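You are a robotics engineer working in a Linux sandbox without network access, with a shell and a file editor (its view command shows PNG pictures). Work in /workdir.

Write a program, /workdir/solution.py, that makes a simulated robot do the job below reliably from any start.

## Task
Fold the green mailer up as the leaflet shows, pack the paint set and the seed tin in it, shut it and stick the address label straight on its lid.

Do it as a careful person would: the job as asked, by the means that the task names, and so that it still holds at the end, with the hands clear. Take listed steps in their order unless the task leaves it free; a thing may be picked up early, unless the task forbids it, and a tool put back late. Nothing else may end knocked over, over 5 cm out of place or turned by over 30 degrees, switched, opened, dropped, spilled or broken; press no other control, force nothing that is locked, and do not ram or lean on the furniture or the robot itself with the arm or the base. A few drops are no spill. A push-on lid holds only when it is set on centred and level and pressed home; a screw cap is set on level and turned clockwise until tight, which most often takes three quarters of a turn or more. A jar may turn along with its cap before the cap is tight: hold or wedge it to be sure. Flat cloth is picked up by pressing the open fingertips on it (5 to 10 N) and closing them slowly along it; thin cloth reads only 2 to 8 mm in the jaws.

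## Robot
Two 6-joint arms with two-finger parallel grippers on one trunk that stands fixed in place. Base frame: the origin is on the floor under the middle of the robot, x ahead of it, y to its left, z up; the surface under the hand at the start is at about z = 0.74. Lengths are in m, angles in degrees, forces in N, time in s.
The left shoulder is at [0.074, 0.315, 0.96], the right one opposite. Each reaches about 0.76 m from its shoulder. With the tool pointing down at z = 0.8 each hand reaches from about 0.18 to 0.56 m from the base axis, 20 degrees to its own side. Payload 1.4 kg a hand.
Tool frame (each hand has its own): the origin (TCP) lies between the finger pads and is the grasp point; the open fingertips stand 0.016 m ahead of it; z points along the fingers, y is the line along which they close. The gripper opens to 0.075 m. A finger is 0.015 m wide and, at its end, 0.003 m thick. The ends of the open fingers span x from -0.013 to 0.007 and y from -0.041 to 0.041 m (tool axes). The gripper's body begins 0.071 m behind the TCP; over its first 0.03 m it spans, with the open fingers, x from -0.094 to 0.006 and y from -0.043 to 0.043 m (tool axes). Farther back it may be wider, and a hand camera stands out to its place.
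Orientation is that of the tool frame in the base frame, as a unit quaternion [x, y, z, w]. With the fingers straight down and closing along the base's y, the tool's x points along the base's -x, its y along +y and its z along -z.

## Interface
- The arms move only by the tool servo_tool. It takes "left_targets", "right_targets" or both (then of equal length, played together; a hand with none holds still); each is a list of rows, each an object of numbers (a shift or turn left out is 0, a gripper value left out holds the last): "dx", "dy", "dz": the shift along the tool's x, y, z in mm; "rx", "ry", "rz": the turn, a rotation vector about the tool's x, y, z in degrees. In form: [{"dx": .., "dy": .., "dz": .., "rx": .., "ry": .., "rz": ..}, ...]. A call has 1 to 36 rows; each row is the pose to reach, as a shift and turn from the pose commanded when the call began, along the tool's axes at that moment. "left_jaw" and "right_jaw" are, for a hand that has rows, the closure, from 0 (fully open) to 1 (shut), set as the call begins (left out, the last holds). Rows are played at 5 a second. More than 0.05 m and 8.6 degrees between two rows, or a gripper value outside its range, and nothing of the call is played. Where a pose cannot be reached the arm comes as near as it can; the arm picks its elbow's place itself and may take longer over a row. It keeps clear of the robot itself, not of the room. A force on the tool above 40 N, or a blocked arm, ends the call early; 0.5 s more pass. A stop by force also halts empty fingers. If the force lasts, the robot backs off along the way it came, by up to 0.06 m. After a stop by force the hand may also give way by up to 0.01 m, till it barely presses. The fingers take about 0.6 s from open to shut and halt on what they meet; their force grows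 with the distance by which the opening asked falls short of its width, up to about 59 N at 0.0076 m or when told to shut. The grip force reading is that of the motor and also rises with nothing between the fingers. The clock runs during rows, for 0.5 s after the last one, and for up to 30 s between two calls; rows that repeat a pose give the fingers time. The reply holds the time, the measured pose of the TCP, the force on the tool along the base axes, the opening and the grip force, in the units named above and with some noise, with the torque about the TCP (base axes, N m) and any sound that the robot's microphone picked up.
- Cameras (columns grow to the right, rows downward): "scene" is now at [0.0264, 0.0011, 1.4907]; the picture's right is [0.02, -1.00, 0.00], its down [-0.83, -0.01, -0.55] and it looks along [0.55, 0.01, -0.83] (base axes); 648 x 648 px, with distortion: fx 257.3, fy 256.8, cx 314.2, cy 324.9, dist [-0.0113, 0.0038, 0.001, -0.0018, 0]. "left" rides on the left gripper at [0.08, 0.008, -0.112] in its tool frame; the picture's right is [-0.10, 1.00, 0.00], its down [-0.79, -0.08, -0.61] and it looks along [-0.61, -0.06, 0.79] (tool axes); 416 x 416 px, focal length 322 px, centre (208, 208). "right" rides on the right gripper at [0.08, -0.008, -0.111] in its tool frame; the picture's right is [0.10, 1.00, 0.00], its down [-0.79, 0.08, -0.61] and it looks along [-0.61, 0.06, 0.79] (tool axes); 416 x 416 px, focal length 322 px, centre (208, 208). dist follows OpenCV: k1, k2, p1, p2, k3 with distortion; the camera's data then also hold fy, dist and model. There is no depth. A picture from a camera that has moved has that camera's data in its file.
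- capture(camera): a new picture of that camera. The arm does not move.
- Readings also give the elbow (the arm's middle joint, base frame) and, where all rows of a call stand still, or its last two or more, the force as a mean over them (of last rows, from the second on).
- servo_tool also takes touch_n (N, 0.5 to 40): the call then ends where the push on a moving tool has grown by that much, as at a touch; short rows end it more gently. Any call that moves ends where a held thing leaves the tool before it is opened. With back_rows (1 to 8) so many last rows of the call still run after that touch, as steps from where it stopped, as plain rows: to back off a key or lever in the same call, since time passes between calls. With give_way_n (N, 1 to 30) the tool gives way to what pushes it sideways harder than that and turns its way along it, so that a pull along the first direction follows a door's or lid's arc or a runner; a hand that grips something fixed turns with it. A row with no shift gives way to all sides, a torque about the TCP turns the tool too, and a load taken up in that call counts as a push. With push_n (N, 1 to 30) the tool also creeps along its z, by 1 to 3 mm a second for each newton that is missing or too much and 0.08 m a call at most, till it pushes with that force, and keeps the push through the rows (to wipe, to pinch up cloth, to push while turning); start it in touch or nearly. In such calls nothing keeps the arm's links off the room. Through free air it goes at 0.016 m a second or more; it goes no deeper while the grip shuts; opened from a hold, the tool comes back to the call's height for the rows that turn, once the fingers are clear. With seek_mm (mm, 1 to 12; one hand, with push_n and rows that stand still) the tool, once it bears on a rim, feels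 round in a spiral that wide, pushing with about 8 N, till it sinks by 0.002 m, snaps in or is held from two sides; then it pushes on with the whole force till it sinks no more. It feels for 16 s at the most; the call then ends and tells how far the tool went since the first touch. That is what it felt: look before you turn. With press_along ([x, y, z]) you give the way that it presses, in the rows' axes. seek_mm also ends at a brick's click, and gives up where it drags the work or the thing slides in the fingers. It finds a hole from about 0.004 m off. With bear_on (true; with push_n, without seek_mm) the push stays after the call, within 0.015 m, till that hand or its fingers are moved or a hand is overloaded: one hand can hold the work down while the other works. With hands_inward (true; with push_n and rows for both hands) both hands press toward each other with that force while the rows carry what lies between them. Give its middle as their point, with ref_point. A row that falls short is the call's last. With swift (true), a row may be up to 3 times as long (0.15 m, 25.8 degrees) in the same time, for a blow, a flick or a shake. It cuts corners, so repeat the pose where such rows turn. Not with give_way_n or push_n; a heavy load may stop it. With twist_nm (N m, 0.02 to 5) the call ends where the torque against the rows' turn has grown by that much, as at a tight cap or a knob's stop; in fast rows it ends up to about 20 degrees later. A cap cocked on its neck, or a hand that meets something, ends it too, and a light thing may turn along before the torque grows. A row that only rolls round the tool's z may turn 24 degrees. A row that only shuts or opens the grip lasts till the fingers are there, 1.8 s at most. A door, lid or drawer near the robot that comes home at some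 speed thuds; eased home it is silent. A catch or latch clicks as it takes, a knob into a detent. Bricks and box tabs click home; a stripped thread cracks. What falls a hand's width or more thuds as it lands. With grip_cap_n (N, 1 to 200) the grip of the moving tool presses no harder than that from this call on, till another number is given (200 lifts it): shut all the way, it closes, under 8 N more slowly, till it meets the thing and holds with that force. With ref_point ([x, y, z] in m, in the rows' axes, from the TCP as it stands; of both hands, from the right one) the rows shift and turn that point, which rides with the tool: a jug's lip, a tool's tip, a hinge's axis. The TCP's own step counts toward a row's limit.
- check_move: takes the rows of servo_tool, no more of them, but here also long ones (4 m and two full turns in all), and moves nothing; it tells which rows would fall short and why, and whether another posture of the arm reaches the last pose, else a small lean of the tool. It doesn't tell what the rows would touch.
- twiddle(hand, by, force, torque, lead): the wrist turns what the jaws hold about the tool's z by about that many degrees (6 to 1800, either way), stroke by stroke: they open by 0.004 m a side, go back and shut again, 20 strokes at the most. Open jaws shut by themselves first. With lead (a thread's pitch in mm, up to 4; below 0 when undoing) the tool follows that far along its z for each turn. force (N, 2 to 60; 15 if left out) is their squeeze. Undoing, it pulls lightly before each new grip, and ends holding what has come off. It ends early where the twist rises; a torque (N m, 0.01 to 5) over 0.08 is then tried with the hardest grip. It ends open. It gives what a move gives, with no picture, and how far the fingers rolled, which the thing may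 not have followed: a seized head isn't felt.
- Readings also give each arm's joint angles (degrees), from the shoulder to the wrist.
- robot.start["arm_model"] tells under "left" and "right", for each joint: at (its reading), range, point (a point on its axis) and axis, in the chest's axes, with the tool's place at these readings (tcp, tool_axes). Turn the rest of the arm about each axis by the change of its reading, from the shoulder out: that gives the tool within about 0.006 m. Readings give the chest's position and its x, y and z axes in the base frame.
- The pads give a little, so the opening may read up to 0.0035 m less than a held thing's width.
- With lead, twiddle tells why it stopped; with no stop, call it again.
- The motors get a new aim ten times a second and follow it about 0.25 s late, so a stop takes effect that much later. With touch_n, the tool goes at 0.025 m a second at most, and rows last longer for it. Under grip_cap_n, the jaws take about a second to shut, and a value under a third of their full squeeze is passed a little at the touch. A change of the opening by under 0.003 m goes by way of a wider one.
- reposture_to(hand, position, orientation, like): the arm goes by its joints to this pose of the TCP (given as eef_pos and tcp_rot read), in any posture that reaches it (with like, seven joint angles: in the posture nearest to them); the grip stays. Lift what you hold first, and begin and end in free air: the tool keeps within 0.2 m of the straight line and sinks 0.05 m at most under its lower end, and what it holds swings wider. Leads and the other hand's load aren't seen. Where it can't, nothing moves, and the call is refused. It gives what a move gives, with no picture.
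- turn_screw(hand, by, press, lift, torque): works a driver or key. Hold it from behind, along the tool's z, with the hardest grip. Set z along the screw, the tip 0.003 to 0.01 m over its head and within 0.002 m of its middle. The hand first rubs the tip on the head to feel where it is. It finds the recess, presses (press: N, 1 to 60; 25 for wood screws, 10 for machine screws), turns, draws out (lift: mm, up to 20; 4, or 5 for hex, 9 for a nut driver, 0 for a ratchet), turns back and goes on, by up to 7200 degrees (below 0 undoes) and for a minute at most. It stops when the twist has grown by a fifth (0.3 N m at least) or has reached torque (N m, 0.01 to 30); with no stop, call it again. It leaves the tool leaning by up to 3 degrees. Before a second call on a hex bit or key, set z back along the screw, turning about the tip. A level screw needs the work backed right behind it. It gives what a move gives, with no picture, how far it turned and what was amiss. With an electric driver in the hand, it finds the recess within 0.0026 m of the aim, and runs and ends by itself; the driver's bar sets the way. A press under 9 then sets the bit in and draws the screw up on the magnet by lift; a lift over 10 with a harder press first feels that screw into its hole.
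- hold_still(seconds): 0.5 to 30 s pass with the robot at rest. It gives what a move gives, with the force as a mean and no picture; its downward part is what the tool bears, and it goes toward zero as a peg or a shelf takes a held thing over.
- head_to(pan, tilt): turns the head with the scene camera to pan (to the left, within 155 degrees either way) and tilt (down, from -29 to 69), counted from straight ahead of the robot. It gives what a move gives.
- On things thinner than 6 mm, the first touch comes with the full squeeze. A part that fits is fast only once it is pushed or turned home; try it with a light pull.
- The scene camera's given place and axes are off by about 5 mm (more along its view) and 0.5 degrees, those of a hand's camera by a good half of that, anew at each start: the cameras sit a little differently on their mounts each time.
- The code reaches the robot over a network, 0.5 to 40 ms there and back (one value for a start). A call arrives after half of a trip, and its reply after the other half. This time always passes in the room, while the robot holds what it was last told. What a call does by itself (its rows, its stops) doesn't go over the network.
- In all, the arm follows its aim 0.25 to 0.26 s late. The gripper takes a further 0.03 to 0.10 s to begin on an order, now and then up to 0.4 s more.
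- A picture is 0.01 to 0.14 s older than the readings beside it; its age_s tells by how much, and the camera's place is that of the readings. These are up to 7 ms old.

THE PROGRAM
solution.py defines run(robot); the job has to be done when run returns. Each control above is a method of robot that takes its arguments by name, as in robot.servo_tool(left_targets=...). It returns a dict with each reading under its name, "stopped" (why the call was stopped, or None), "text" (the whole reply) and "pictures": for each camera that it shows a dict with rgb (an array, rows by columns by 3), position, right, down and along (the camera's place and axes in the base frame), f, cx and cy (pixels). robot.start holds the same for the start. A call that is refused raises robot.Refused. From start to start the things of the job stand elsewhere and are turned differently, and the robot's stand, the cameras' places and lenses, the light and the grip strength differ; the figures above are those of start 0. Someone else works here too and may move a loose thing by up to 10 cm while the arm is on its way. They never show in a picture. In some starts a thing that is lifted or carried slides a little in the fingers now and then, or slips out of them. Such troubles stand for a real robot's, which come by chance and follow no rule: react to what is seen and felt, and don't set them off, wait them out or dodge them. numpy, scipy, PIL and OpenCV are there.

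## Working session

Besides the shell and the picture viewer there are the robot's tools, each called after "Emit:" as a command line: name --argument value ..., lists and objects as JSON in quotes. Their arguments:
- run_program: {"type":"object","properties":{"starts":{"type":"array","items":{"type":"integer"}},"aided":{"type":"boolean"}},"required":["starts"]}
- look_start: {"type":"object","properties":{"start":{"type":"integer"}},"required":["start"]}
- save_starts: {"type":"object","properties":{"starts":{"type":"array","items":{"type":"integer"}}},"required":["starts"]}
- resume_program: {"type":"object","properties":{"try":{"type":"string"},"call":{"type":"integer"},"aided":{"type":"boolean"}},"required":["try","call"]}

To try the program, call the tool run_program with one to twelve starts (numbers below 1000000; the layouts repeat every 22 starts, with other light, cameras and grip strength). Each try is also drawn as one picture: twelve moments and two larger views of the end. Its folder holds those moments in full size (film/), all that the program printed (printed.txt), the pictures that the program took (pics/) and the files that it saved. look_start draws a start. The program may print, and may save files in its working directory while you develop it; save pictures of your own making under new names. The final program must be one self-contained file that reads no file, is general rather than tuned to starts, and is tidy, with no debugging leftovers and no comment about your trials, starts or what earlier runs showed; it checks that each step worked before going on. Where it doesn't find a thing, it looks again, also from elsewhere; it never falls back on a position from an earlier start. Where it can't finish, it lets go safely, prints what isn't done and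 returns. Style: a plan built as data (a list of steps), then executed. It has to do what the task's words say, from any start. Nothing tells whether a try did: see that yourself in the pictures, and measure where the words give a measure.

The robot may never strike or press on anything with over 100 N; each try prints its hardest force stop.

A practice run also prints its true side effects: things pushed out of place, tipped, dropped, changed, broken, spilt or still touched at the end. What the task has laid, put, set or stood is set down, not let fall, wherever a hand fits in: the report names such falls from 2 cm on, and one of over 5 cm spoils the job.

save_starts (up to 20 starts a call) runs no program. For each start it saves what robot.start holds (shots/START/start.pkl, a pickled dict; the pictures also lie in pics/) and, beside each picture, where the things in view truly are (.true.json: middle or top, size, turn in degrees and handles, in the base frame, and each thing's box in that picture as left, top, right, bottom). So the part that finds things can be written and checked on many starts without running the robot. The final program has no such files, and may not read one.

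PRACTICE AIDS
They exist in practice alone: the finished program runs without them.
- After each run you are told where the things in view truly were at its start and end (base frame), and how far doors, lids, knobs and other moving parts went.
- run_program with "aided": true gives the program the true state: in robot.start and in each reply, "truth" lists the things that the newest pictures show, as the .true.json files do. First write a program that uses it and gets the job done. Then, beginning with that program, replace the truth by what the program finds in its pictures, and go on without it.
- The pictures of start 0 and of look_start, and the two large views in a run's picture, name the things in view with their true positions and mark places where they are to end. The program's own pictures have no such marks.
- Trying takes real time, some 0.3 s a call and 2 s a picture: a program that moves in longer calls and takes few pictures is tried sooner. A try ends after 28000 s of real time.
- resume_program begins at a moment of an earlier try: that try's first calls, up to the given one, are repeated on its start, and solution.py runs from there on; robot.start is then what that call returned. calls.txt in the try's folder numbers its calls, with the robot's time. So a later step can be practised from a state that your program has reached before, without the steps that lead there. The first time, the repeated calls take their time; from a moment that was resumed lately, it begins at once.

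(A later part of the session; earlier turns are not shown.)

```bash
cd /workdir && cat src/a_base.py
```

```text
"""Folds the green mailer, packs the paint set and the seed tin, shuts the lid and labels it.

Lengths are in m and poses are 4 x 4 matrices in the base frame, unless a name or a comment says
otherwise. Places on the mailer are in mm: x to its right, y towards its lid, z up from the table.
"""
import re
from collections import Counter, namedtuple
from contextlib import suppress
from copy import copy
from functools import cached_property, partial

import cv2
import numpy as np
from scipy.ndimage import grey_erosion, map_coordinates, uniform_filter1d
from scipy.spatial.transform import Rotation

TABLE = 0.74
HANDS = ('left', 'right')
OTHER = {'left': 'right', 'right': 'left'}
SIDE = {'left': -1, 'right': 1}          # along the mailer's x
MM = 0.001
UP = np.array([0, 0, 1.0])
RANDOM = np.random.default_rng(0)


class Trouble(Exception):
    """A step did not go as planned."""


def perform(action):
    """An action is a generator: it plans and yields the plan's strain; only when resumed does it move."""
    for _ in action:
        pass


# ------------------------------------------------------------------------------------- geometry

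def unit(v):
    v = np.asarray(v, float)
    return v / np.maximum(np.linalg.norm(v, axis=-1, keepdims=True), 1e-12)


def cos_sin(degrees):
    return np.cos(np.radians(degrees)), np.sin(np.radians(degrees))


def wrap(degrees, period=360):
    return (degrees + period / 2) % period - period / 2


def shift(*xyz):
    xyz = np.asarray(xyz[0] if len(xyz) == 1 else xyz, float)
    pose = np.tile(np.eye(4), xyz.shape[:-1] + (1, 1))
    pose[..., :3, 3] = xyz
    return pose


def turn(axis, degrees):
    i, j = {'x': (1, 2), 'y': (2, 0), 'z': (0, 1)}[axis]
    c, s = cos_sin(degrees)
    pose = np.tile(np.eye(4), np.shape(c) + (1, 1))
    pose[..., i, i], pose[..., i, j], pose[..., j, i], pose[..., j, j] = c, -s, s, c
    return pose


def rigid(move, rotation_vector):
    pose = shift(move)
    pose[:3, :3] = cv2.Rodrigues(np.radians(np.asarray(rotation_vector, float)))[0]
    return pose


def rotation_vector(pose):
    return Rotation.from_matrix(pose[..., :3, :3]).as_rotvec(degrees=True)


def inverse(pose):
    return np.linalg.inv(pose)


def apply(pose, points):
    points = np.asarray(points, float)
    if points.ndim == 1:
        return pose[..., :3, :3] @ points + pose[..., :3, 3]
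    return points @ np.swapaxes(pose[..., :3, :3], -1, -2) + pose[..., None, :3, 3]


def between(a, b, share, pivot=(0, 0, 0)):
    """Poses on the way from a to b, with the pivot (given in their frame) on a straight line."""
    share = np.asarray(share, float)[:, None]
    poses = shift(apply(a, pivot) * (1 - share) + apply(b, pivot) * share)
    poses[:, :3, :3] = a[:3, :3] @ Rotation.from_rotvec(
        share * rotation_vector(inverse(a) @ b), degrees=True).as_matrix()
    return poses @ shift(-np.asarray(pivot, float))


def above(pose, millimetres):
    return shift(0, 0, millimetres * MM) @ pose


def yaw_of(pose):
    return np.degrees(np.arctan2(pose[1, 0], pose[0, 0]))


class Block(namedtuple('Block', 'pose size')):
    @property
    def top(self):
        return self.pose[:3, 3] + self.size[2] / 2 * UP

    def distance(self, points):
        beyond = np.abs(apply(inverse(self.pose), points)) - np.asarray(self.size) / 2
        return np.linalg.norm(np.maximum(beyond, 0), axis=-1) + np.minimum(beyond.max(-1), 0)


# ----------------------------------------------------------------------------------------- arms

class Arm:
    """Kinematics and shape of one arm. Joint angles are in degrees and alike for both arms.

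    `error` holds what the motors' readings miss: 6 joint offsets, the shift (mm) and tilt of the
    arm's foot, the shift (mm) and turn of the hand's camera, and 4 joints' sag per N m."""

    AXES = (2, 1, 1, 1, 0, 2)
    LOW = np.array([-140, -80, 22, -85, -85, -114])
    HIGH = np.array([140, 112, 170, 85, 85, 114])
    STIFFNESS = np.radians([80, 80, 80, 10, 10, 10])        # N m a degree, of the motors
    GIVE = np.array([0.15, 0.06, 0.07, 0.5, 0.6, 0.5])      # degrees an N m, beyond the motors
    FRICTION = np.array([0.13, 0.38, 0.22, 0.15, 0.12, 0.15])   # degrees by which a joint lags
    SPREAD = np.array([2.5] * 6 + [10, 10, 5, 0.7, 0.7] + [2.5] * 3 + [0.5] * 3 + [0.1, 0.1, 0.3, 0.3])
    # Balls (x, y, z, radius in mm, tool frame) that fill one shut finger and the gripper's body.
    FINGER = np.array([(0, 1.5, 12, 3), (-3, 2, 3, 5), (-8, 2.5, -9, 7), (-14, 4, -24, 10),
                       (-8, 6, -46, 8), (-30, 6, -42, 11), (-52, 6, -52, 10)])
    BODY = np.array([(x, y, -82, 14) for x in (-6, -82) for y in (-32, -11, 11, 32)] +
                    [(-44, -18, -85, 27), (-44, 18, -85, 27), (-44, 0, -125, 34), (15, 0, -121, 9),
                     (40, 0, -121, 9), (62, 0, -121, 10), (87, 0, -121, 23), (-44, 0, -170, 38),
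                     (-88, 0, -112, 20), (-78, 0, -60, 17)])

    def __init__(self, hand):
        self.foot = shift(0.06, -0.3 * SIDE[hand], 0.96)
        self.error = np.zeros(len(self.SPREAD))
        self.load = []                   # balls that fill what the hand carries

    def links(self, q):
        q = np.moveaxis(np.asarray(q, float), -1, 0)
        frames = [self.foot @ turn('z', q[0])]
        frames.append(frames[-1] @ shift(0.02, 0, 0) @ turn('y', q[1]))
        frames.append(frames[-1] @ shift(0, 0, 0.264) @ turn('y', q[2]))
        frames.append(frames[-1] @ shift(-0.06, 0, 0.245) @ turn('y', q[3]))
        frames.append(frames[-1] @ shift(0, 0, 0.074) @ turn('x', q[4]))
        frames.append(frames[-1] @ turn('z', q[5]))
        frames.append(frames[-1] @ shift(0.044, 0, 0.1663))
        return frames

    def read_pose(self, q):
        return self.links(q)[-1]

    def read_joints(self, pose):
        """Joint angles at which the motors read this pose; NaN where it is too far away."""
        wrist = apply(pose, (-0.044, 0, -0.1663)) - self.foot[:3, 3]
        swing = np.degrees(np.arctan2(wrist[..., 1], wrist[..., 0]))
        m = turn('z', -swing) @ pose
        pitch = np.arctan2(m[..., 0, 2], m[..., 2, 2]) % (2 * np.pi)
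        out = np.hypot(wrist[..., 0], wrist[..., 1]) - 0.02 - 0.074 * np.sin(pitch)
        up = wrist[..., 2] - 0.074 * np.cos(pitch)
        upper, fore = 0.264, np.hypot(0.06, 0.245)
        with np.errstate(invalid='ignore'):
            bend = np.arccos((out ** 2 + up ** 2 - upper ** 2 - fore ** 2) / (2 * upper * fore))
        shoulder = np.arctan2(out, up) - np.arctan2(fore * np.sin(bend), upper + fore * np.cos(bend))
        elbow = bend + np.arctan2(0.06, 0.245)
        rest = (shoulder, elbow, pitch - shoulder - elbow, -np.arcsin(np.clip(m[..., 1, 2], -1, 1)),
                np.arctan2(m[..., 1, 0], m[..., 1, 1]))
        return np.stack([swing] + [np.degrees(a) for a in rest], -1)

    @staticmethod
    def levers(frames, point):
        """Torque on each joint for a unit force at the point: (..., 6, 3)."""
        return np.stack([np.cross(f[..., :3, axis], point - f[..., :3, 3])
                         for f, axis in zip(frames, Arm.AXES)], -2)

    def joint_error(self, q, error):
        frames = self.links(q)
        weight = -self.levers(frames, apply(frames[5], (0, 0, 0.04)))[..., 2] * [0, 22, 18, 11, 9, 0]
        return error[:6] + weight * (self.GIVE + np.r_[0, error[17:21], 0])

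    def foot_error(self, error):
        return self.foot @ rigid(error[6:9] * MM, [*error[9:11], 0]) @ inverse(self.foot)

    def pose(self, q, error=None):
        """Where the tool truly is when the motors read q."""
        error = self.error if error is None else error
        return self.foot_error(error) @ self.read_pose(q + self.joint_error(q, error))

    def joints(self, pose):
        q = self.read_joints(inverse(self.foot_error(self.error)) @ pose)
        return q - self.joint_error(q, self.error)

    def slack(self, q):
        """Degrees to the nearest end of a joint's range."""
        return np.nan_to_num(np.minimum(q - self.LOW, self.HIGH - q).min(-1), nan=-90)

    def lead(self, q, force):
        """How far the command must lie beyond q for the fingertips to push with this force."""
        frames = self.links(q)
        torque = (self.levers(frames, apply(frames[-1], (0, 0, 0.012))) * np.asarray(force)[..., None, :]).sum(-1)
        return torque * (1 / self.STIFFNESS + self.GIVE)

    def push(self, q, command):
        """The force with which the fingertips push, from how far the joints trail their command."""
        frames = self.links(q)
        weight = 1 / np.array([0.4, 0.6, 0.6, 0.07, 0.07, 0.07])
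        levers = self.levers(frames, apply(frames[-1], (0, 0, 0.012)))
        return np.linalg.lstsq(levers * weight[:, None], (command - q) * self.STIFFNESS * weight, rcond=None)[0]

    def haste(self, q, step):
        """The force that the motors would read if their aim jumped by this step."""
        frames = self.links(q)
        axes = [frame[:3, axis] for frame, axis in zip(frames, self.AXES)]
        return np.linalg.norm(np.linalg.solve(np.c_[self.levers(frames, frames[-1][:3, 3]), axes],
                                              step * self.STIFFNESS)[:3])

    def balls(self, q, opening):
        """Centres and radii of balls that fill the arm: fingers in pairs from their tips, then the rest."""
        frames = self.links(q + self.joint_error(q, self.error))
        finger = self.FINGER + [0, opening / 2, 0, 0]
        hand = np.vstack([np.stack([finger, finger * [1, -1, 1, 1]], 1).reshape(-1, 4), self.BODY, *self.load]) * MM
        wrist = np.array([(-0.072, 0, 0.075, 0.042), (-0.05, 0, 0.03, 0.036), (0, 0, 0, 0.048)])
        fore = np.array([(-0.06, 0, z, 0.038) for z in (0.2, 0.15, 0.1, 0.05)] + [(0, 0, 0, 0.055)])
        parts = ((frames[6], hand), (frames[3], wrist), (frames[2], fore))
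        foot = self.foot_error(self.error)
        return (np.concatenate([apply(foot @ f, b[:, :3]) for f, b in parts], -2),
                np.concatenate([b[:, 3] for _, b in parts]))


# --------------------------------------------------------------------------------------- mailer

CARD = 2.8
FRONT, BACK, FLAP = 'front wall', 'back wall', 'tuck flap'
Panel = namedtuple('Panel', 'parent hinge outline sides')


def make_panels():
    """Each panel's parent, hinge frame (x along the crease, y into the panel) and flat outline."""
    def both(half):
        return half + [(-x, y) for x, y in half[::-1]]

    ear = [(90, 58.7), (137, 58.7), (142.2, 63), (142.2, 102.5), (118, 115.7), (90, 117.4)]
    wing = [(82, 122), (100, 127.5), (113, 136.7), (126, 151.5), (136, 169.5), (136, 204), (82, 223)]
    rows = [('base', None, 0, 0, 0, both([(93.1, -56.5), (93.1, 56.5)])),
            ('front wall', 'base', 0, -56.5, 180, both([(90, -119.5), (90, -56.5)])),
            ('back wall', 'base', 0, 56.5, 0, both([(90, 56.5), (90, 119.6)])),
            ('lid', 'back wall', 0, 119.6, 0, both([(82, 119.6), (82, 229)])),
            ('tuck flap', 'lid', 0, 229, 0, both([(77, 229), (77, 268), (71, 280), (59, 285.3)]))]
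    for side, s in SIDE.items():
        for name, parent, x, y, outline in (
                ('front ear', 'front wall', 90, -88, [(x, -y) for x, y in ear]),
                ('back ear', 'back wall', 90, 88, ear),
                ('outer wall', 'base', 93.1, 0, [(93.1, -57.7), (156.4, -57.7), (156.4, 57.7), (93.1, 57.7)]),
                ('wall top', side + ' outer wall', 156.4, 0, [(156.4, -53.4), (163, -53.3), (163, 53.3), (156.4, 53.4)]),
                ('inner wall', side + ' wall top', 163, 0, [(163, -53.3), (225.6, -51.3), (225.6, 51.3), (163, 53.3)]),
                ('lid wing', 'lid', 82, 187, wing)):
            rows.append((f'{side} {name}', parent, s * x, y, -90 * s, [(s * x, y) for x, y in outline]))
    panels = {}
    for name, parent, x, y, heading, outline in rows:
        hinge = shift(x * MM, y * MM, CARD / 2 * MM) @ turn('z', heading)
        corners = apply(inverse(hinge), np.c_[outline, np.full(len(outline), CARD / 2)] * MM)
        if cv2.contourArea(corners[:, :2].astype(np.float32), True) < 0:
            corners = corners[::-1]
        normals = np.cross(unit(np.roll(corners, -1, 0) - corners), (0, 0, 1))
        panels[name] = Panel(parent, hinge, corners, np.resize(np.c_[normals, (corners * normals).sum(1)], (8, 4)))
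    return panels


PANELS = make_panels()
STEP_TO = {name: inverse(PANELS[p.parent].hinge) @ p.hinge for name, p in PANELS.items() if p.parent}


class Mailer(dict):
    """The mailer's state: 'x', 'y' (mm, base frame), 'yaw', each crease's angle by its panel, and
    'rear', the angle by which its base stands up from the front crease."""

    def __missing__(self, key):
        return 0.0

    def changed(self, changes):
        return Mailer({**self, **changes})

    @property
    def pose(self):
        return shift(self['x'] * MM, self['y'] * MM, TABLE) @ turn('z', self['yaw'])

    def at(self, *xyz):
        """The mailer's frame, moved to a place given in mm."""
        return self.pose @ shift(np.array(xyz, float) * MM)

    def frames(self):
        """Each panel's frame: x along its crease, y towards its far edge, z out of its inner face."""
        pivot = PANELS['front wall'].hinge
        frames = {'base': self.pose @ pivot @ turn('x', -self['rear']) @ inverse(pivot) @ PANELS['base'].hinge}
        for (name, step), fold in zip(STEP_TO.items(), turn('x', [self[name] for name in STEP_TO])):
            frames[name] = frames[PANELS[name].parent] @ step @ fold
        return frames

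    def stack(self):
        return np.array(list(self.frames().values()))

    def distance(self, points, skip=()):
        nearest = np.full(points.shape[:-1], np.inf)
        for name, frame in self.frames().items():
            if name not in skip:
                local = apply(inverse(frame), points)
                nearest = np.minimum(nearest, np.hypot(np.maximum(outside(name, local), 0), local[..., 2]))
        return nearest - CARD / 2 * MM


def outside(name, local):
    """How far points, given in a panel's frame, lie beyond its outline."""
    sides = PANELS[name].sides
    return (local @ sides[:, :3].T - sides[:, 3]).max(-1)
```

```bash
cd /workdir && cat src/b_sight.py src/c_things.py
```

```text
# ---------------------------------------------------------------------------------------- sight

def grown(mask, pixels):
    disc = cv2.getStructuringElement(cv2.MORPH_ELLIPSE, (2 * abs(pixels) + 1,) * 2)
    return (cv2.dilate if pixels > 0 else cv2.erode)(mask.astype(np.uint8), disc) > 0


def blurred(image, pixels):
    return cv2.GaussianBlur(image.astype(np.float32), (0, 0), pixels)


def sample(image, pixels, beyond=0):
    return map_coordinates(image, [pixels[..., 1], pixels[..., 0]], order=1, cval=beyond, output=float)


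def given_pose(picture):
    pose = shift(picture['position'])
    pose[:3, :3] = Rotation.from_matrix(
        np.column_stack([picture['right'], picture['down'], picture['along']])).as_matrix()
    return pose


class View:
    """A picture, the best known pose of its camera, and which of its pixels show green card or an arm."""

    def __init__(self, picture, pose, balls=()):
        self.lens, self.pose = picture, pose
        self.rgb = blurred(picture['rgb'], 0.7)
        self.shape = self.rgb.shape[:2]
        red, green, blue = np.moveaxis(self.rgb, -1, 0)
        total = red + green + blue + 40
        self.tint, self.light = green - red, green
        self.green = (self.tint > 0.055 * total) & (green - blue > 0.015 * total)
        near_arm = np.zeros(self.shape, np.uint8)
        for centres, radii in balls:
            depths = apply(inverse(pose), centres)[:, 2]
            for pixel, radius, depth in zip(self.project(centres), radii, depths):
                if depth > 0.04 and np.abs(pixel).max() < 2000:
                    cv2.circle(near_arm, tuple(map(int, pixel)), int((radius + 0.022) / depth * picture['f']), 1, -1)
        warm = red - blue > 0.06 * total
        self.hidden = grown(grown((near_arm > 0) & ~self.green & ~(warm & (red > 75)), -2), 4).astype(np.float32)
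        self.body = blurred(grown(grown(self.green, 3), -3), 2)

    @cached_property
    def edges(self):
        """For eight directions, how clear an edge of the card (0 to 1) lies near each pixel."""
        slopes = [np.gradient(self.tint) / (np.abs(blurred(self.tint, 2)) + 25), np.gradient(1.3 * np.log(self.light + 20))]
        maps = []
        for c, s in zip(*cos_sin(np.arange(8) * 22.5)):
            clear = np.max([np.abs(c * dx + s * dy) - np.abs(c * dy - s * dx) for dy, dx in slopes], 0)
            clear = np.clip(clear / 0.12 - 0.15, 0, 1) * grown(self.green, 2)
            maps.append(blurred(cv2.dilate(clear, np.ones((3, 3))), 1.2))
        return np.array(maps)

    @cached_property
    def votes(self):
        """For each pixel, 1 for card, -1 against it, 0 where an arm hides it."""
        return (2 * self.body - 1) * (1 - self.hidden)

    def project(self, points, pose=None):
        local = apply(inverse(self.pose if pose is None else pose), points)
        x, y = np.moveaxis(np.clip(local[..., :2] / np.maximum(local[..., 2:], 1e-3), -50, 50), -1, 0)
        if 'dist' in self.lens:
            k1, k2, p1, p2, k3 = self.lens['dist']
            r = np.minimum(x * x + y * y, 4)
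            gain = 1 + r * (k1 + r * (k2 + r * k3))
            x, y = (x * gain + 2 * p1 * x * y + p2 * (r + 2 * x * x),
                    y * gain + 2 * p2 * x * y + p1 * (r + 2 * y * y))
        f = self.lens['f']
        return np.stack([f * x + self.lens['cx'], self.lens.get('fy', f) * y + self.lens['cy']], -1)


def make_rims():
    """Points along all panels' outlines: the panel's number, the place and outward normal in its
    frame, and the panel across the crease there (-1 at a cut edge)."""
    names, flat, rows = list(PANELS), Mailer().frames(), []
    for number, (name, panel) in enumerate(PANELS.items()):
        kin = [n for n in names if n == panel.parent or PANELS[n].parent == name]
        for a, b in zip(panel.outline, np.roll(panel.outline, -1, 0)):
            count = int(np.linalg.norm(b - a) / (5 * MM))
            normal = np.cross(unit(b - a), (0, 0, 1))
            for point in a + np.outer((np.arange(count) + 0.5) / max(count, 1), b - a):
                beyond = apply(flat[name], point + normal * 0.5 * MM)
                across = [names.index(n) for n in kin if outside(n, apply(inverse(flat[n]), beyond)) < 0]
                x, y = abs(beyond[0]) / MM, beyond[1] / MM
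                if not (x < 14 and y < -115) and not (x > 225 and 16 < abs(y) < 43):    # notch and tabs
                    rows.append((number, point, normal, across[0] if across else -1))
    return [np.array(column) for column in zip(*rows)]


RIM_PANEL, RIM_POINT, RIM_NORMAL, RIM_ACROSS = make_rims()
SIDES = np.array([panel.sides for panel in PANELS.values()], np.float32)
CORNERS = np.array([np.vstack([panel.outline] + [panel.outline[-1]] * (8 - len(panel.outline))) for panel in PANELS.values()])


def placed(frames, panels, local):
    return np.einsum('nij,nj->ni', frames[panels, :3, :3], local) + frames[panels, :3, 3]


def visible_rims(view, frames, every=1):
    """The rims that should show in a view: panel, place in it, pixel, outward direction in the
    picture, and whether more of the mailer lies behind."""
    eye, into = view.pose[:3, 3], inverse(frames)
    eyes = apply(into, eye)
    facing = np.sign(eyes[:, 2])
    chosen = np.flatnonzero(((RIM_ACROSS < 0) | (facing[RIM_PANEL] != facing[RIM_ACROSS]))
                            & (np.arange(len(RIM_PANEL)) % every == 0))
    panels, normals = RIM_PANEL[chosen], RIM_NORMAL[chosen]
    local = RIM_POINT[chosen] + np.outer(facing[panels], (0, 0, CARD / 2 * MM))
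    points, past = placed(frames, panels, local), placed(frames, panels, local + 3 * MM * normals)

    def crossings(ends):
        ways = into[:, :3, :3] @ (ends - eye).T
        share = -eyes[:, 2:] / (ways[:, 2] + 1e-12)
        beyond = (SIDES[..., :3] @ (eyes[..., None] + ways * share[:, None]).astype(np.float32) - SIDES[..., 3:]).max(1)
        return share * ((beyond < 1.5 * MM) & (np.arange(len(frames))[:, None] != panels))

    share = crossings(points)
    covered, backed = ((share > 0) & (share < 1)).any(0), (crossings(past) > 0.98).any(0)
    slant = np.abs((unit(eye - points) * frames[panels, :3, 2]).sum(1))
    pixels, ahead, aside = view.project([points, placed(frames, panels, local + np.cross((0, 0, MM), normals)), past])
    outward = unit((ahead - pixels)[:, ::-1] * (1, -1))
    outward *= np.sign(((aside - pixels) * outward).sum(1))[:, None]
    keep = ~covered & (slant > 0.03) & (sample(view.hidden, pixels, 1) < 0.1) & ((points - eye) @ view.pose[:3, 2] > 0.03)
    return panels[keep], local[keep], pixels[keep], outward[keep], backed[keep]


def edge_strengths(view, pixels, outward, backed, reach):
    """How much the picture looks like a panel's rim, at offsets along each outward direction."""
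    coarse = reach > 10
    offsets = np.arange(-reach - 2, reach + 2.1, 1.0 if coarse else 0.5)
    line = pixels[:, None] + offsets[:, None] * outward[:, None]
    step = outward[:, None] * (2 if coarse else 0.8)
    if coarse:
        aside = step[..., ::-1] * (1, -1)
        strength = (sample(view.body, line - step) - sample(view.body, line + step)
                    - 1.5 * np.abs(sample(view.body, line - aside) - sample(view.body, line + aside)))
        strength *= ~backed[:, None]
    else:
        inner, outer = sample(view.tint, line - step), sample(view.tint, line + step)
        strength = np.minimum((inner - outer) / (np.abs(inner) + 25), 1)
        inner, outer = sample(view.light, line - step), sample(view.light, line + step)
        shade = 1.5 * np.abs(inner - outer) / (np.maximum(inner, outer) + 20)
        green = view.green.astype(np.float32)
        strength = np.maximum(strength, np.minimum(shade, 0.5) * backed[:, None] * sample(green, line + 2 * step))
        strength *= sample(green, line - 2 * step)
    return offsets, np.maximum(strength, 0) * (sample(view.hidden, line + 2 * step, 1) < 0.1)


def find_rims(view, frames, reach):
    """Rims found within `reach` pixels of where they should be: panel, place, pixel found, direction."""
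    panels, local, pixels, outward, backed = visible_rims(view, frames)
    offsets, strength = edge_strengths(view, pixels, outward, backed, reach)
    best = offsets[(strength * np.exp(-0.5 * (offsets / reach) ** 2)).argmax(1)]
    peak = strength ** 2 * (np.abs(offsets - best[:, None]) <= 1.5)
    offset = (peak * offsets).sum(1) / (peak.sum(1) + 1e-9)
    found = peak.max(1) > 0.15 ** 2
    return panels[found], local[found], (pixels + offset[:, None] * outward)[found], outward[found]


def fit_rims(views, model, spread, reaches, start=None):
    """Finds the numbers for which model(numbers) = (camera poses, mailer) best matches the views.
    Gives them and how many rim points of each view agree."""
    spread = np.asarray(spread, float)
    numbers = np.zeros(len(spread)) if start is None else np.array(start, float)

    def state(values):
        poses, mailer = model(values)
        return poses, mailer.stack()

    def misses(values):
        poses, frames = state(values)
        return [((view.project(placed(frames, panels, local), pose) - pixels) * outward).sum(1)
                for view, pose, (panels, local, pixels, outward) in zip(views, poses, rims)]

    for reach in reaches:
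        poses, frames = state(numbers)
        for view, pose in zip(views, poses):
            view.pose = pose
        rims = [find_rims(view, frames, reach) for view in views]
        miss = np.concatenate(misses(numbers))
        slope = np.array([np.concatenate(misses(numbers + nudge)) - miss for nudge in np.diag(spread / 1000)]).T * 1000
        change, noise = np.zeros(len(spread)), max(reach / 5, 0.6)
        for tolerance in noise * np.array([6, 3, 2, 1, 1, 1]):
            weight = 0.15 / noise ** 2 / (1 + ((miss + slope @ change) / tolerance) ** 2)
            change = -np.linalg.solve((slope.T * weight) @ slope + np.eye(len(spread)),
                                      (slope.T * weight) @ miss + numbers / spread)
        numbers = numbers + change * spread
    for view, pose in zip(views, state(numbers)[0]):
        view.pose = pose
    return numbers, np.array([(np.abs(miss) < 2).sum() for miss in misses(numbers)])


def likeness(views, mailer, edges=True):
    """How well the mailer's outline and rims match the views, in cm of rim or cm2 of card."""
    frames, total = mailer.stack(), 0
    for view in views:
        filled = np.zeros(view.shape, np.uint8)
        for corners in np.round(view.project(apply(frames, CORNERS)) * 8).astype(np.int32):
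            cv2.fillConvexPoly(filled, corners, 1, shift=3)
        pixel = np.linalg.norm(view.pose[:3, 3] - frames[0, :3, 3]) / view.lens['f'] * 100
        total += cv2.mean(view.votes, filled)[0] * cv2.countNonZero(filled) * pixel ** 2
        if edges:
            _, _, pixels, outward, _ = visible_rims(view, frames, 2)
            direction = np.round(np.degrees(np.arctan2(outward[:, 1], outward[:, 0])) / 22.5).astype(int) % 8
            columns, rows = np.round(pixels).astype(int).T
            total += (view.edges[direction, rows, columns] - 0.35).sum()
    return total


def fit_mailer(views, expected, creases):
    """The mailer's place and the angles of these creases as the views show them."""
    keys, given = ['x', 'y', 'yaw', *creases], [view.pose for view in views]

    def slid(mailer):
        best = likeness(views, mailer, False)
        for step in (32, 16, 8, 4, 2):
            last = None
            while last is not mailer:
                last = mailer
                for key, size in (('x', 1), ('x', -1), ('y', 1), ('y', -1), ('yaw', 0.4), ('yaw', -0.4)):
                    tried = mailer.changed({key: mailer[key] + size * step})
                    if (score := likeness(views, tried, False)) > best + 0.5:
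                        best, mailer = score, tried
        return mailer

    def swung(mailer, name):
        def score(angle):
            return likeness(views, mailer.changed({name: angle})) - 0.02 * abs(angle - expected[name])

        angle = max([mailer[name], *range(0, 181 if 'inner' in name else 121, 8)], key=score)
        return mailer.changed({name: max(angle + np.arange(-4, 5, 2), key=score)})

    def refined(mailer):
        def model(numbers):
            errors = numbers[len(keys):].reshape(-1, 2, 3)
            return ([pose @ rigid(move * MM, rotation) for pose, (move, rotation) in zip(given, errors)],
                    mailer.changed({key: mailer[key] + n for key, n in zip(keys, numbers)}))

        spread = [20, 20, 10] + [10] * len(creases)
        for view in views:
            spread += [0.2] * 3 + [0.02] * 3 if view.joints is None else [2] * 3 + [0.5] * 3
        return model(fit_rims(views, model, spread, (6, 4, 3, 2))[0])[1]

    mailer = expected
    for _ in range(3):
        before, mailer = mailer, slid(mailer)
        for name in creases:
            mailer = swung(mailer, name)
        mailer = refined(mailer)
        if max(abs(mailer[key] - before[key]) for key in keys) < 6:
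            break
    return mailer


# ------------------------------------------------------------------------- things on the table

PAINTS, TIN, LABEL, BOARD, FEEDER = 'paint set', 'seed tin', 'label', 'board', 'feeder'
GIFTS = (TIN, PAINTS)
SIZES = {name: np.array(size) * MM for name, size in {
    PAINTS: (90, 34, 18), TIN: (50, 50, 18), LABEL: (50, 76, 0), BOARD: (130, 180, 9), FEEDER: (120, 118, 75)}.items()}


def rectangle(length, width):
    return np.array([(1, 1, 0), (-1, 1, 0), (-1, -1, 0), (1, -1, 0)]) * (length / 2, width / 2, 0)


class Map:
    """A view laid flat on a level square round a point: rows along x, columns along y."""

    def __init__(self, view, centre, reach, cell):
        steps = np.arange(-reach, reach, cell)
        self.cell, self.points = cell, np.stack(np.meshgrid(steps, steps, 0, indexing='ij'), -1)[:, :, 0] + centre
        self.pixels = view.project(self.points).astype(np.float32)
        self.seen = self.of(np.ones(view.shape)) > 0.99

    def of(self, image):
        return cv2.remap(image.astype(np.float32), self.pixels, None, cv2.INTER_LINEAR)

    def rims(self, image, faint):
        """A layer that sums, over any area, to the length of its rim along which the image falls outwards."""
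        disc = cv2.getStructuringElement(cv2.MORPH_ELLIPSE, (2 * round(8 * MM / self.cell) + 1,) * 2)
        unprinted = cv2.morphologyEx(self.of(image), cv2.MORPH_CLOSE, disc)
        slope = np.array(np.gradient(blurred(unprinted, 1.2 * MM / self.cell), self.cell / MM)) * grown(self.seen, -2)
        slope /= np.sqrt((slope ** 2).sum(0) + faint ** 2)
        return -(np.gradient(slope[0], axis=0) + np.gradient(slope[1], axis=1)) * self.cell

    def find(self, layer, polygons, yaws):
        """The pose at which the polygons cover most of the layer, and how much that is."""
        half = int(np.linalg.norm(polygons, axis=-1).max() / self.cell) + 2
        layer, best = cv2.copyMakeBorder(layer.astype(np.float32), *[half] * 4, cv2.BORDER_CONSTANT), (None, -np.inf)
        for yaw in yaws:
            stencil = np.zeros((8 * half + 4,) * 2, np.float32)
            for polygon in polygons:
                corners = 4 * (apply(turn('z', yaw), polygon)[:, 1::-1] / self.cell + half) + 1.5
                cv2.fillConvexPoly(stencil, np.round(corners * 8).astype(np.int32), 1, shift=3)
            stencil = cv2.resize(stencil, None, fx=0.25, fy=0.25, interpolation=cv2.INTER_AREA)
            _, covered, _, (column, row) = cv2.minMaxLoc(cv2.matchTemplate(layer, stencil, cv2.TM_CCORR))
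            if covered > best[1]:
                best = shift(self.points[row, column]) @ turn('z', yaw), covered
        return best


def find_blank(view):
    """The flat mailer, or None."""
    table, panels = Map(view, (0.5, 0, TABLE), 0.65, 4 * MM), apply(Mailer().stack(), CORNERS) * (1, 1, 0)
    pose, green = table.find(table.of(view.green) * table.cell ** 2, panels, range(-180, 180, 3))
    if green > 0.85 * sum(cv2.contourArea(panel[:, :2].astype(np.float32)) for panel in panels):
        return Mailer(x=pose[0, 3] / MM, y=pose[1, 3] / MM, yaw=yaw_of(pose))
    return None


def find_thing(view, name, top, reach, image=None):
    """The thing whose pale top lies within reach of the point `top` and at its height, or None."""
    size = SIZES[name]
    outline = apply(turn('z', np.arange(0, 360, 10)), (23.5 * MM, 0, 0)) if name == TIN else rectangle(*size[:2])
    if image is None:
        red, _, blue = np.moveaxis(view.rgb, -1, 0)
        image = np.log(np.minimum(blue ** 3 / (red + 1) ** 2, blue) + 40)
    pose = shift(top)
    for cell, span, yaws in ((1.5 * MM, reach, range(0, 180, 4)), (0.5 * MM, 8 * MM, np.arange(-4, 4.1, 0.5))):
        flat = Map(view, pose[:3, 3], span + np.linalg.norm(size) / 2, cell)
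        pose, rim = flat.find(flat.rims(image, 0.025 if view.joints is None else 0.05), [outline],
                              [0] if name == TIN else yaw_of(pose) + np.array(yaws))
    if rim < (0.62 if name in GIFTS else 0.72) * cv2.arcLength(outline[:, :2].astype(np.float32), True):
        return None
    return Block(pose @ shift(0, 0, -size[2] / 2), size)


def find_label(view, top, reach):
    """The label and the feeder that it juts from, by name, with their y towards the feeder's back."""
    label = find_thing(view, LABEL, top, reach)
    if label is None:
        return {}
    behind = rectangle(0.07, 0.02) + (0, 0.075, 0)
    pose = min((label.pose, label.pose @ turn('z', 180)),
               key=lambda pose: sample(view.light, view.project(apply(pose, behind)), 255).sum())
    return {LABEL: Block(pose, label.size), FEEDER: Block(pose @ shift(0, 0.046, -0.0375), SIZES[FEEDER])}


def find_surroundings(view):
    """The x of the table's near edge, and the things found on the table, by name."""
    table = Map(view, (0.5, 0, TABLE), 0.7, 2 * MM)
    x, y, _ = np.moveaxis(table.points, -1, 0)
    bare = (np.abs(y) < 0.55) & (table.of(view.green + view.hidden) < 0.5)
    middle = bare & (np.abs(x - 0.55) < 0.15)
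    paleness = np.log((view.rgb[..., 2] + 10) / (view.rgb[..., 0] + 10))
    paleness -= np.median(table.of(paleness)[middle])
    bright = (view.light > 0.5 * np.median(table.of(view.light)[middle])) & ~view.green
    wood = (table.of(bright & (np.abs(paleness) < 0.15)) - 0.5) * bare * (x < 0.6)
    edge = x[np.cumsum(wood.sum(1)).argmin(), 0]

    white = grown(grown(grown(bright & (paleness > 0.15), -1), 6), -5)
    foot, length = table.find(np.gradient(table.of(white), axis=0) * table.seen * (x > 0.5) * table.cell,
                              [rectangle(0.008, 0.42)], range(-40, 41))
    things = {'leaflet': Block(foot @ turn('y', 20) @ shift(0.05, 0, 0.14), (0.1, 0.44, 0.32)) if length > 0.3 else None}
    yellow = grown(table.of(bright & (paleness < -0.4)) * (x > edge) > 0.5, -4)
    count, patches, stats, _ = cv2.connectedComponentsWithStats(grown(yellow, 8).astype(np.uint8))
    if count > 1:
        centre, size, yaw = cv2.minAreaRect(table.points[patches == 1 + stats[1:, -1].argmax(), :2].astype(np.float32))
        things['shirt'] = Block(shift(*centre, TABLE) @ turn('z', yaw), (*size, 0.14))

    things[BOARD] = find_thing(view, BOARD, (0.5, 0, TABLE + SIZES[BOARD][2]), 0.6, 5 * paleness.clip(0.02, 0.15) * bright)
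    for name in GIFTS:
        things[name] = things[BOARD] and find_thing(view, name, things[BOARD].top + SIZES[name] * UP, 0.16)
    things.update(find_label(view, (0.5, 0, TABLE + SIZES[FEEDER][2]), 0.55))
    return edge, {name: thing for name, thing in things.items() if thing}
```

```bash
cd /workdir && cat src/d_cell.py src/e_survey.py
```

```text
# --------------------------------------------------------------------------------------- motion

DOWN = turn('y', 180)                    # fingers down, hand camera towards the robot
PARK = {hand: np.array([-56 * SIDE[hand], 9, 91, 78, 0, -16 * SIDE[hand]], float) for hand in HANDS}
STAND = Block(shift(0, 0, 0.878), (0.32, 1.0, 0.036))
MAST = Block(shift(-0.02, 0, 1.2), (0.16, 0.14, 0.8))
HEAD = np.array([0.03, 0, 1.49])
OPEN = 75                                # mm
TIP = np.array([0, 0, 0.014])
JOINT_STEP = np.array([5, 5, 5, 6.5, 6.5, 7.5])      # degrees a row, in free air
NO_FORCE = np.zeros(3)
Way = namedtuple('Way', 'pose force opening', defaults=[NO_FORCE, 0])


class Cell:
    """The robot, with what is known about its arms and the things on the table."""

    def __init__(self, robot):
        self.robot, self.reply = robot, robot.start
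        self.arms = {hand: Arm(hand) for hand in HANDS}
        self.mounts = {hand: inverse(self.read_pose(hand)) @ given_pose(robot.start['pictures'][hand])
                       for hand in HANDS}
        self.opening = {hand: robot.start[hand + '_grip_width'] / MM for hand in HANDS}
        self.command, self.aim, self.force, self.lag = {}, {}, {}, {}
        self.scene_error = np.eye(4)
        self.blocks = {'stand': STAND, 'mast': MAST}
        self.mailer = self.table_edge = None
        self.clicks = 0
        self.locked = set()              # creases that are held and mostly hidden
        self.unsure = set()              # hands whose last command is not known exactly
        self.taken_from = {}             # where a hand took what it carries
        self.last_seen = {}              # where a carried thing was when it left the hand
        self.found = set()               # things seen from near by and not touched since
        self.packed = {}                 # things seen in the box, in the mailer's frame
        self.forget_commands(HANDS)

    def read_pose(self, hand):
        pose = shift(self.reply[hand + '_eef_pos'])
        pose[:3, :3] = Rotation.from_quat(self.reply[hand + '_tcp_rot']).as_matrix()
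        return pose

    def joints(self, hand):
        return self.arms[hand].read_joints(self.read_pose(hand))

    def pose(self, hand):
        return self.arms[hand].pose(self.joints(hand))

    def aimed(self, hand):
        return self.arms[hand].pose(self.aim[hand])

    def push(self, hand):
        arm = self.arms[hand]
        return arm.push(self.joints(hand), arm.read_joints(self.command[hand]) - self.lag[hand] * arm.FRICTION)

    def grip(self, hand):
        return self.reply[hand + '_grip_width'] / MM

    def idle(self, hand):
        return hand not in self.taken_from and self.room(hand, self.aim[hand], 0, self.mailer) > 0.022

    def forget_commands(self, hands):
        for hand in hands:
            self.command[hand], self.aim[hand] = self.read_pose(hand), self.joints(hand)
            self.force[hand], self.lag[hand] = NO_FORCE, np.zeros(6)
            self.unsure.add(hand)

    def restate_command(self, hand):
        """Rows count from the last command, which a stop leaves uncertain; this gives it anew."""
        pose = self.command[hand]
        with suppress(self.robot.Refused):
            self.reply = self.robot.reposture_to(hand=hand, position=pose[:3, 3].tolist(),
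                                                 orientation=Rotation.from_matrix(pose[:3, :3]).as_quat().tolist(),
                                                 like=list(map(float, self.reply[hand + '_joint angles'])))
            self.unsure.discard(hand)

    def wait(self, seconds):
        self.reply = self.robot.hold_still(seconds=seconds)
        self.clicks += 'click' in self.reply['text']

    def look(self, camera):
        picture = self.robot.capture(camera=camera)['pictures'][camera]
        joints = {hand: self.joints(hand) for hand in HANDS}
        if camera in HANDS:
            joints[camera] = self.arms[camera].read_joints(given_pose(picture) @ inverse(self.mounts[camera]))
            pose = self.eye(camera, joints[camera], self.arms[camera].error)
        else:
            pose = given_pose(picture) @ self.scene_error
        view = View(picture, pose, [self.arms[hand].balls(joints[hand], self.grip(hand)) for hand in HANDS])
        view.joints = joints.get(camera)
        return view

    def eye(self, hand, q, error):
        return self.arms[hand].pose(q, error) @ self.mounts[hand] @ rigid(error[11:14] * MM, error[14:17])

    def room(self, hand, q, opening, mailer, touching=False, skip=()):
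        """The arm's least distance from the table, the things on it and the mailer. With `touching`
        the ends of the fingers may be at the table and the mailer."""
        centres, radii = self.arms[hand].balls(np.nan_to_num(q), opening)
        gaps = np.minimum(centres[..., 2] - TABLE, mailer.distance(centres, skip))
        for block in self.packed.values():
            gaps = np.minimum(gaps, block.distance(apply(inverse(mailer.pose), centres)))
        if touching:
            gaps[..., :8] += np.repeat([0.1, 0.016, 0.011, 0.005], 2)
        for name, block in self.blocks.items():
            if name not in skip:
                gaps = np.minimum(gaps, block.distance(centres))
        return (gaps - radii).min(-1)

    def apart(self, q, opening=None):
        (a, a_radii), (b, b_radii) = [self.arms[hand].balls(q[hand], (opening or self.opening)[hand]) for hand in HANDS]
        squares = (a * a).sum(-1)[..., None] + (b * b).sum(-1)[..., None, :] - 2 * a @ np.swapaxes(b, -1, -2)
        return (np.sqrt(np.abs(squares)) - a_radii[:, None] - b_radii).min((-1, -2))

    def commands(self, tracks, slowness):
        """Rows that the servo takes, as (number in the tracks, {hand: (pose, lag)})."""
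        rows, last = [], {hand: (self.command[hand], self.lag[hand]) for hand in tracks}
        led = {hand: self.aim[hand] + self.arms[hand].lead(self.aim[hand], self.force[hand]) for hand in tracks}
        for number, together in enumerate(zip(*tracks.values())):
            count, now = 0, {}
            for hand, (q, force) in zip(tracks, together):
                arm = self.arms[hand]
                step = q + arm.lead(q, force) - led[hand]
                led[hand], lag = led[hand] + step, np.clip(last[hand][1] + step / 0.15, -1, 1)
                if arm.slack(led[hand]) < -2:
                    raise Trouble(f'the {hand} hand cannot reach')
                now[hand] = arm.read_pose(led[hand] + lag * arm.FRICTION), lag
                change = inverse(last[hand][0]) @ now[hand][0]
                count = max(count, np.linalg.norm(change[:3, 3]) / 0.048,
                            np.linalg.norm(rotation_vector(change)) / 8.2, arm.haste(q, step) / 50)
            for share in np.linspace(0, 1, (int(count) + 1) * slowness + 1)[1:]:
                rows.append((number, {hand: (between(last[hand][0], pose, [share])[0], lag)
                                      for hand, (pose, lag) in now.items()}))
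            last = now
        return rows

    def play(self, tracks, jaws=None, slowness=1, **options):
        """Plays, for each hand given, a track of (joint angles, force); `jaws` are openings in mm.
        After a jolt that stops the robot and then is gone, the rest is played more slowly."""
        rows = self.commands(tracks, slowness)
        still = {hand: [(self.aim[hand], self.force[hand])] for hand in HANDS if hand not in tracks}
        closures = {hand + '_jaw': float(np.clip(1 - opening / OPEN, 0, 1)) for hand, opening in (jaws or {}).items()}
        while rows:
            steps = {hand: inverse(self.command[hand]) @ [row[hand][0] for _, row in rows[:36]] for hand in tracks}
            count = min(np.cumprod(np.linalg.norm(rotation_vector(s), axis=1) < 120).sum() for s in steps.values())
            targets = {hand + '_targets': [dict(zip(('dx', 'dy', 'dz', 'rx', 'ry', 'rz'), map(float, row)))
                                           for row in np.c_[s[:, :3, 3] / MM, rotation_vector(s)][:count]]
                       for hand, s in steps.items()}
            verdict = self.robot.check_move(**targets)['text']
            if 'fall short' in verdict:
                raise Trouble(verdict)
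            self.reply = self.robot.servo_tool(**targets, **closures, **options)
            self.opening.update(jaws or {})
            self.clicks += 'click' in self.reply['text']
            stopped = self.reply['stopped']
            if stopped:
                self.forget_commands(HANDS)
                jolt = re.search(r'row (\d+) \((\w+) hand\): the (force|held thing)', stopped)
                if not jolt or slowness > 2 or np.linalg.norm(self.reply[jolt[2] + '_force']) > 25:
                    raise Trouble(stopped)
                if jolt[3] == 'held thing' and self.arms[jolt[2]].load:
                    raise Trouble(stopped)
                first = rows[np.clip(int(jolt[1]) - 2, 0, count - 1)][0]
                self.play(still, slowness=3)
                return self.play({hand: track[first:] for hand, track in tracks.items()}, jaws, slowness + 1, **options)
            if 'out of reach' in self.reply['text']:
                self.forget_commands(tracks)
                raise Trouble('a move fell short')
            for hand, (pose, lag) in rows[count - 1][1].items():
                self.command[hand], self.lag[hand] = pose, lag
                self.aim[hand], self.force[hand] = tracks[hand][rows[count - 1][0]]
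            rows = rows[count:]

    def move(self, ways, speed=0.05, jaws=None, **options):
        """Moves the fingertips of the hands given in straight lines through equally many ways."""
        tracks = {hand: [] for hand in ways}
        last = [Way(self.aimed(hand), self.force[hand]) for hand in ways]
        for together in zip(*ways.values()):
            together = [way if isinstance(way, Way) else Way(way) for way in together]
            count = 1 + int(max(max(np.linalg.norm(apply(b.pose, TIP) - apply(a.pose, TIP)) / (0.2 * speed),
                                    np.linalg.norm(rotation_vector(inverse(a.pose) @ b.pose)) / 5,
                                    np.linalg.norm(b.force - a.force) / 2) for a, b in zip(last, together)))
            share = np.arange(1, count + 1) / count
            for hand, a, b in zip(ways, last, together):
                tracks[hand] += zip(self.arms[hand].joints(between(a.pose, b.pose, share, TIP)),
                                    a.force + np.outer(share, b.force - a.force))
            last = together
        self.play(tracks, jaws, **options)

    def follow(self, hand, ways, most, **options):
        """Goes through the ways, each time with the push (at most so many newtons) that the last one took.
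        Ends early where it takes much more; gives the number of ways gone."""
        extra = 0
        for gone, way in enumerate(ways, 1):
            planned, along = np.linalg.norm(way.force), unit(way.force)
            self.move({hand: [Way(way.pose, along * np.clip(planned + extra, 0, most))]}, jaws={hand: way.opening}, **options)
            extra = self.push(hand) @ along - planned
            if np.linalg.norm(self.push(hand)) > most + 6:
                break
        return gone

    def set_jaws(self, hand, opening, rows=3, **options):
        self.play({hand: [(self.aim[hand], self.force[hand])] * rows}, {hand: opening}, **options)

    def release(self, hand, opening):
        self.set_jaws(hand, opening)
        self.arms[hand].load = []
        del self.taken_from[hand]

    def travel(self, hand, pose, opening=None):
        """Takes the hand through free air to the pose, round whatever is in the way."""
        arm, start = self.arms[hand], self.aim[hand]
        opening = self.opening[hand] if opening is None else opening
        widest = {**self.opening, hand: max(opening, self.opening[hand])}
        goal = arm.joints(pose)
        if arm.slack(goal) < -2:
            raise Trouble(f'the {hand} hand cannot reach')
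        if self.idle(OTHER[hand]) and self.apart({**self.aim, hand: goal}, widest) < 0.04:
            self.park(OTHER[hand])

        def room(q):
            return np.minimum(self.room(hand, q, widest[hand], self.mailer), self.apart({**self.aim, hand: q}, widest))

        def line(stops, step):
            return np.vstack([np.linspace(a, b, 2 + int(np.abs(b - a).max() / step))[1:] for a, b in zip(stops, stops[1:])])

        def shortfall(stops):
            q = np.vstack([start, line(stops, 1.5)])
            gaps, tips = room(q), apply(arm.read_pose(q), TIP)
            wanted = np.minimum.reduce([np.full(len(q), 0.025)] + [
                gaps[end] - 0.003 + 0.2 * np.linalg.norm(tips - tips[end], axis=1) for end in (0, -1)])
            return (wanted - gaps).max()

        random = np.random.default_rng(0)
        ends = (self.aimed(hand), pose)
        routes = [[start, goal]]
        for size in np.linspace(0.03, 0.25, 300):
            vias = [arm.joints(shift(size * (random.normal(0, 0.4, 3) + (0, 0, 0.7))) @ end
                               @ shift(0, 0, -size * random.random())) for end in ends]
            if random.random() < 0.3:
                vias.insert(1, PARK[hand] / 2 + (start + goal) / 4 + random.normal(0, 15, 6))
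            routes.append([start] + [via for via in vias if arm.slack(via) > 0 and random.random() < 0.8] + [goal])
        routes.sort(key=lambda stops: len(line(stops, 1.5)))
        best = (np.inf, None)
        for stops in routes:
            best = min(best, (shortfall(stops), stops), key=lambda pair: pair[0])
            if best[0] <= 0:
                break
        if best[0] > 0.012:
            raise Trouble(f'the {hand} hand has no free way')
        path = np.vstack([start, line(best[1], 1)])
        rows = np.cumsum([0] + [max(np.abs(step / JOINT_STEP).max(), arm.haste(q, step) / 45)
                                for q, step in zip(path, np.diff(path, axis=0))])
        when = np.r_[0.4, np.arange(1.2, rows[-1], 1), rows[-1], rows[-1]]
        self.play({hand: [(q, NO_FORCE) for q in np.transpose([np.interp(when, rows, q) for q in path.T])]},
                  {hand: opening})
        if hand in self.unsure and room(goal) > 0.015:
            self.restate_command(hand)

    def park(self, *hands):
        for hand in sorted(hands or HANDS, key=lambda hand: -self.aimed(hand)[2, 3]):
            if np.abs(self.aim[hand] - PARK[hand]).max() > 5:
                self.travel(hand, self.arms[hand].pose(PARK[hand]))


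# --------------------------------------------------------------------------------------- survey

def look_round(cell, wanted):
    """Notes what the head sees on the table, from further places till `wanted(view)` holds."""
    cell.park()
    for pan, tilt in ((0, 58), (20, 50), (-20, 50), (0, 66)):
        cell.reply = cell.robot.head_to(pan=pan, tilt=tilt)
        view = cell.look('scene')
        cell.table_edge, things = find_surroundings(view)
        cell.blocks.update({name: thing for name, thing in things.items() if name not in cell.packed})
        if wanted(view):
            return view
    raise Trouble('the mailer, the board, the label and the leaflet are not all in sight')


def survey(cell):
    """Finds everything, and from the flat mailer's known size how the head's camera sits."""
    yield 0
    view = look_round(cell, lambda view: {BOARD, LABEL, 'leaflet'} <= set(cell.blocks) and find_blank(view))
    given, blank = view.pose, find_blank(view)

    def model(numbers):
        return ([given @ rigid(numbers[:3] * MM, numbers[3:6])],
                blank.changed({key: blank[key] + n for key, n in zip(('x', 'y', 'yaw'), numbers[6:])}))

    numbers, _ = fit_rims([view], model, [4, 4, 6, 0.5, 0.5, 0.5, 20, 20, 10], (6, 3, 2, 2))
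    cell.mailer = model(numbers)[1]
    cell.scene_error = cell.scene_error @ inverse(given) @ view.pose


def calibrate(cell, hand):
    """Learns what the arm's readings miss from its camera's pictures of the flat mailer."""
    yield 0
    arm, random, count = cell.arms[hand], RANDOM, 6000
    poses = (shift(cell.mailer.at(0, 50, 0)[:3, 3] + random.uniform((-0.15, -0.17, 0.06), (0.1, 0.17, 0.15), (count, 3)))
             @ turn('z', random.uniform(-130, 130, count)) @ DOWN
             @ turn('y', random.uniform(-30, 40, count)) @ turn('x', random.uniform(-50, 50, count)))
    q = arm.joints(poses)
    frames = cell.mailer.stack()
    rims = apply(inverse(poses @ cell.mounts[hand]), placed(frames, RIM_PANEL, RIM_POINT)[RIM_ACROSS < 0])
    right, down = np.moveaxis(rims[..., :2] / np.maximum(rims[..., 2:], 1e-3), -1, 0)
    seen = ((np.abs(right) < 0.6) & (down > -0.6) & (down < 0.1)).sum(1)
    q = q[(arm.slack(q) > 6) & (cell.room(hand, q, 0, cell.mailer) > 0.04) & (seen > 90)]
    chosen = [cell.aim[hand]]
    for _ in range(13):
        chosen.append(q[np.linalg.norm((q[:, None] - chosen) * [2, 2, 1, 1, 1.5, 0.6], axis=2).min(1).argmax()])
    views = []
    for q in sorted(chosen[1:], key=lambda q: q[5]):
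        cell.travel(hand, arm.pose(q), 0)
        views.append(cell.look(hand))
    cell.park(hand)
    before, cell.mailer = cell.mailer, fit_mailer([cell.look('scene')], cell.mailer, [])
    if np.abs(before.pose - cell.mailer.pose)[:3, 3].max() > 3 * MM:
        raise Trouble('the mailer has been moved')
    cell.mailer, q = before, np.array([view.joints for view in views])
    error, agreeing = fit_rims(views, lambda numbers: (cell.eye(hand, q, numbers), cell.mailer),
                               arm.SPREAD, (60, 60, 40, 20, 12, 6, 4, 3))
    if np.median(agreeing) < 50:
        raise Trouble(f"the {hand} hand's pictures do not match the mailer")
    arm.error = error
```

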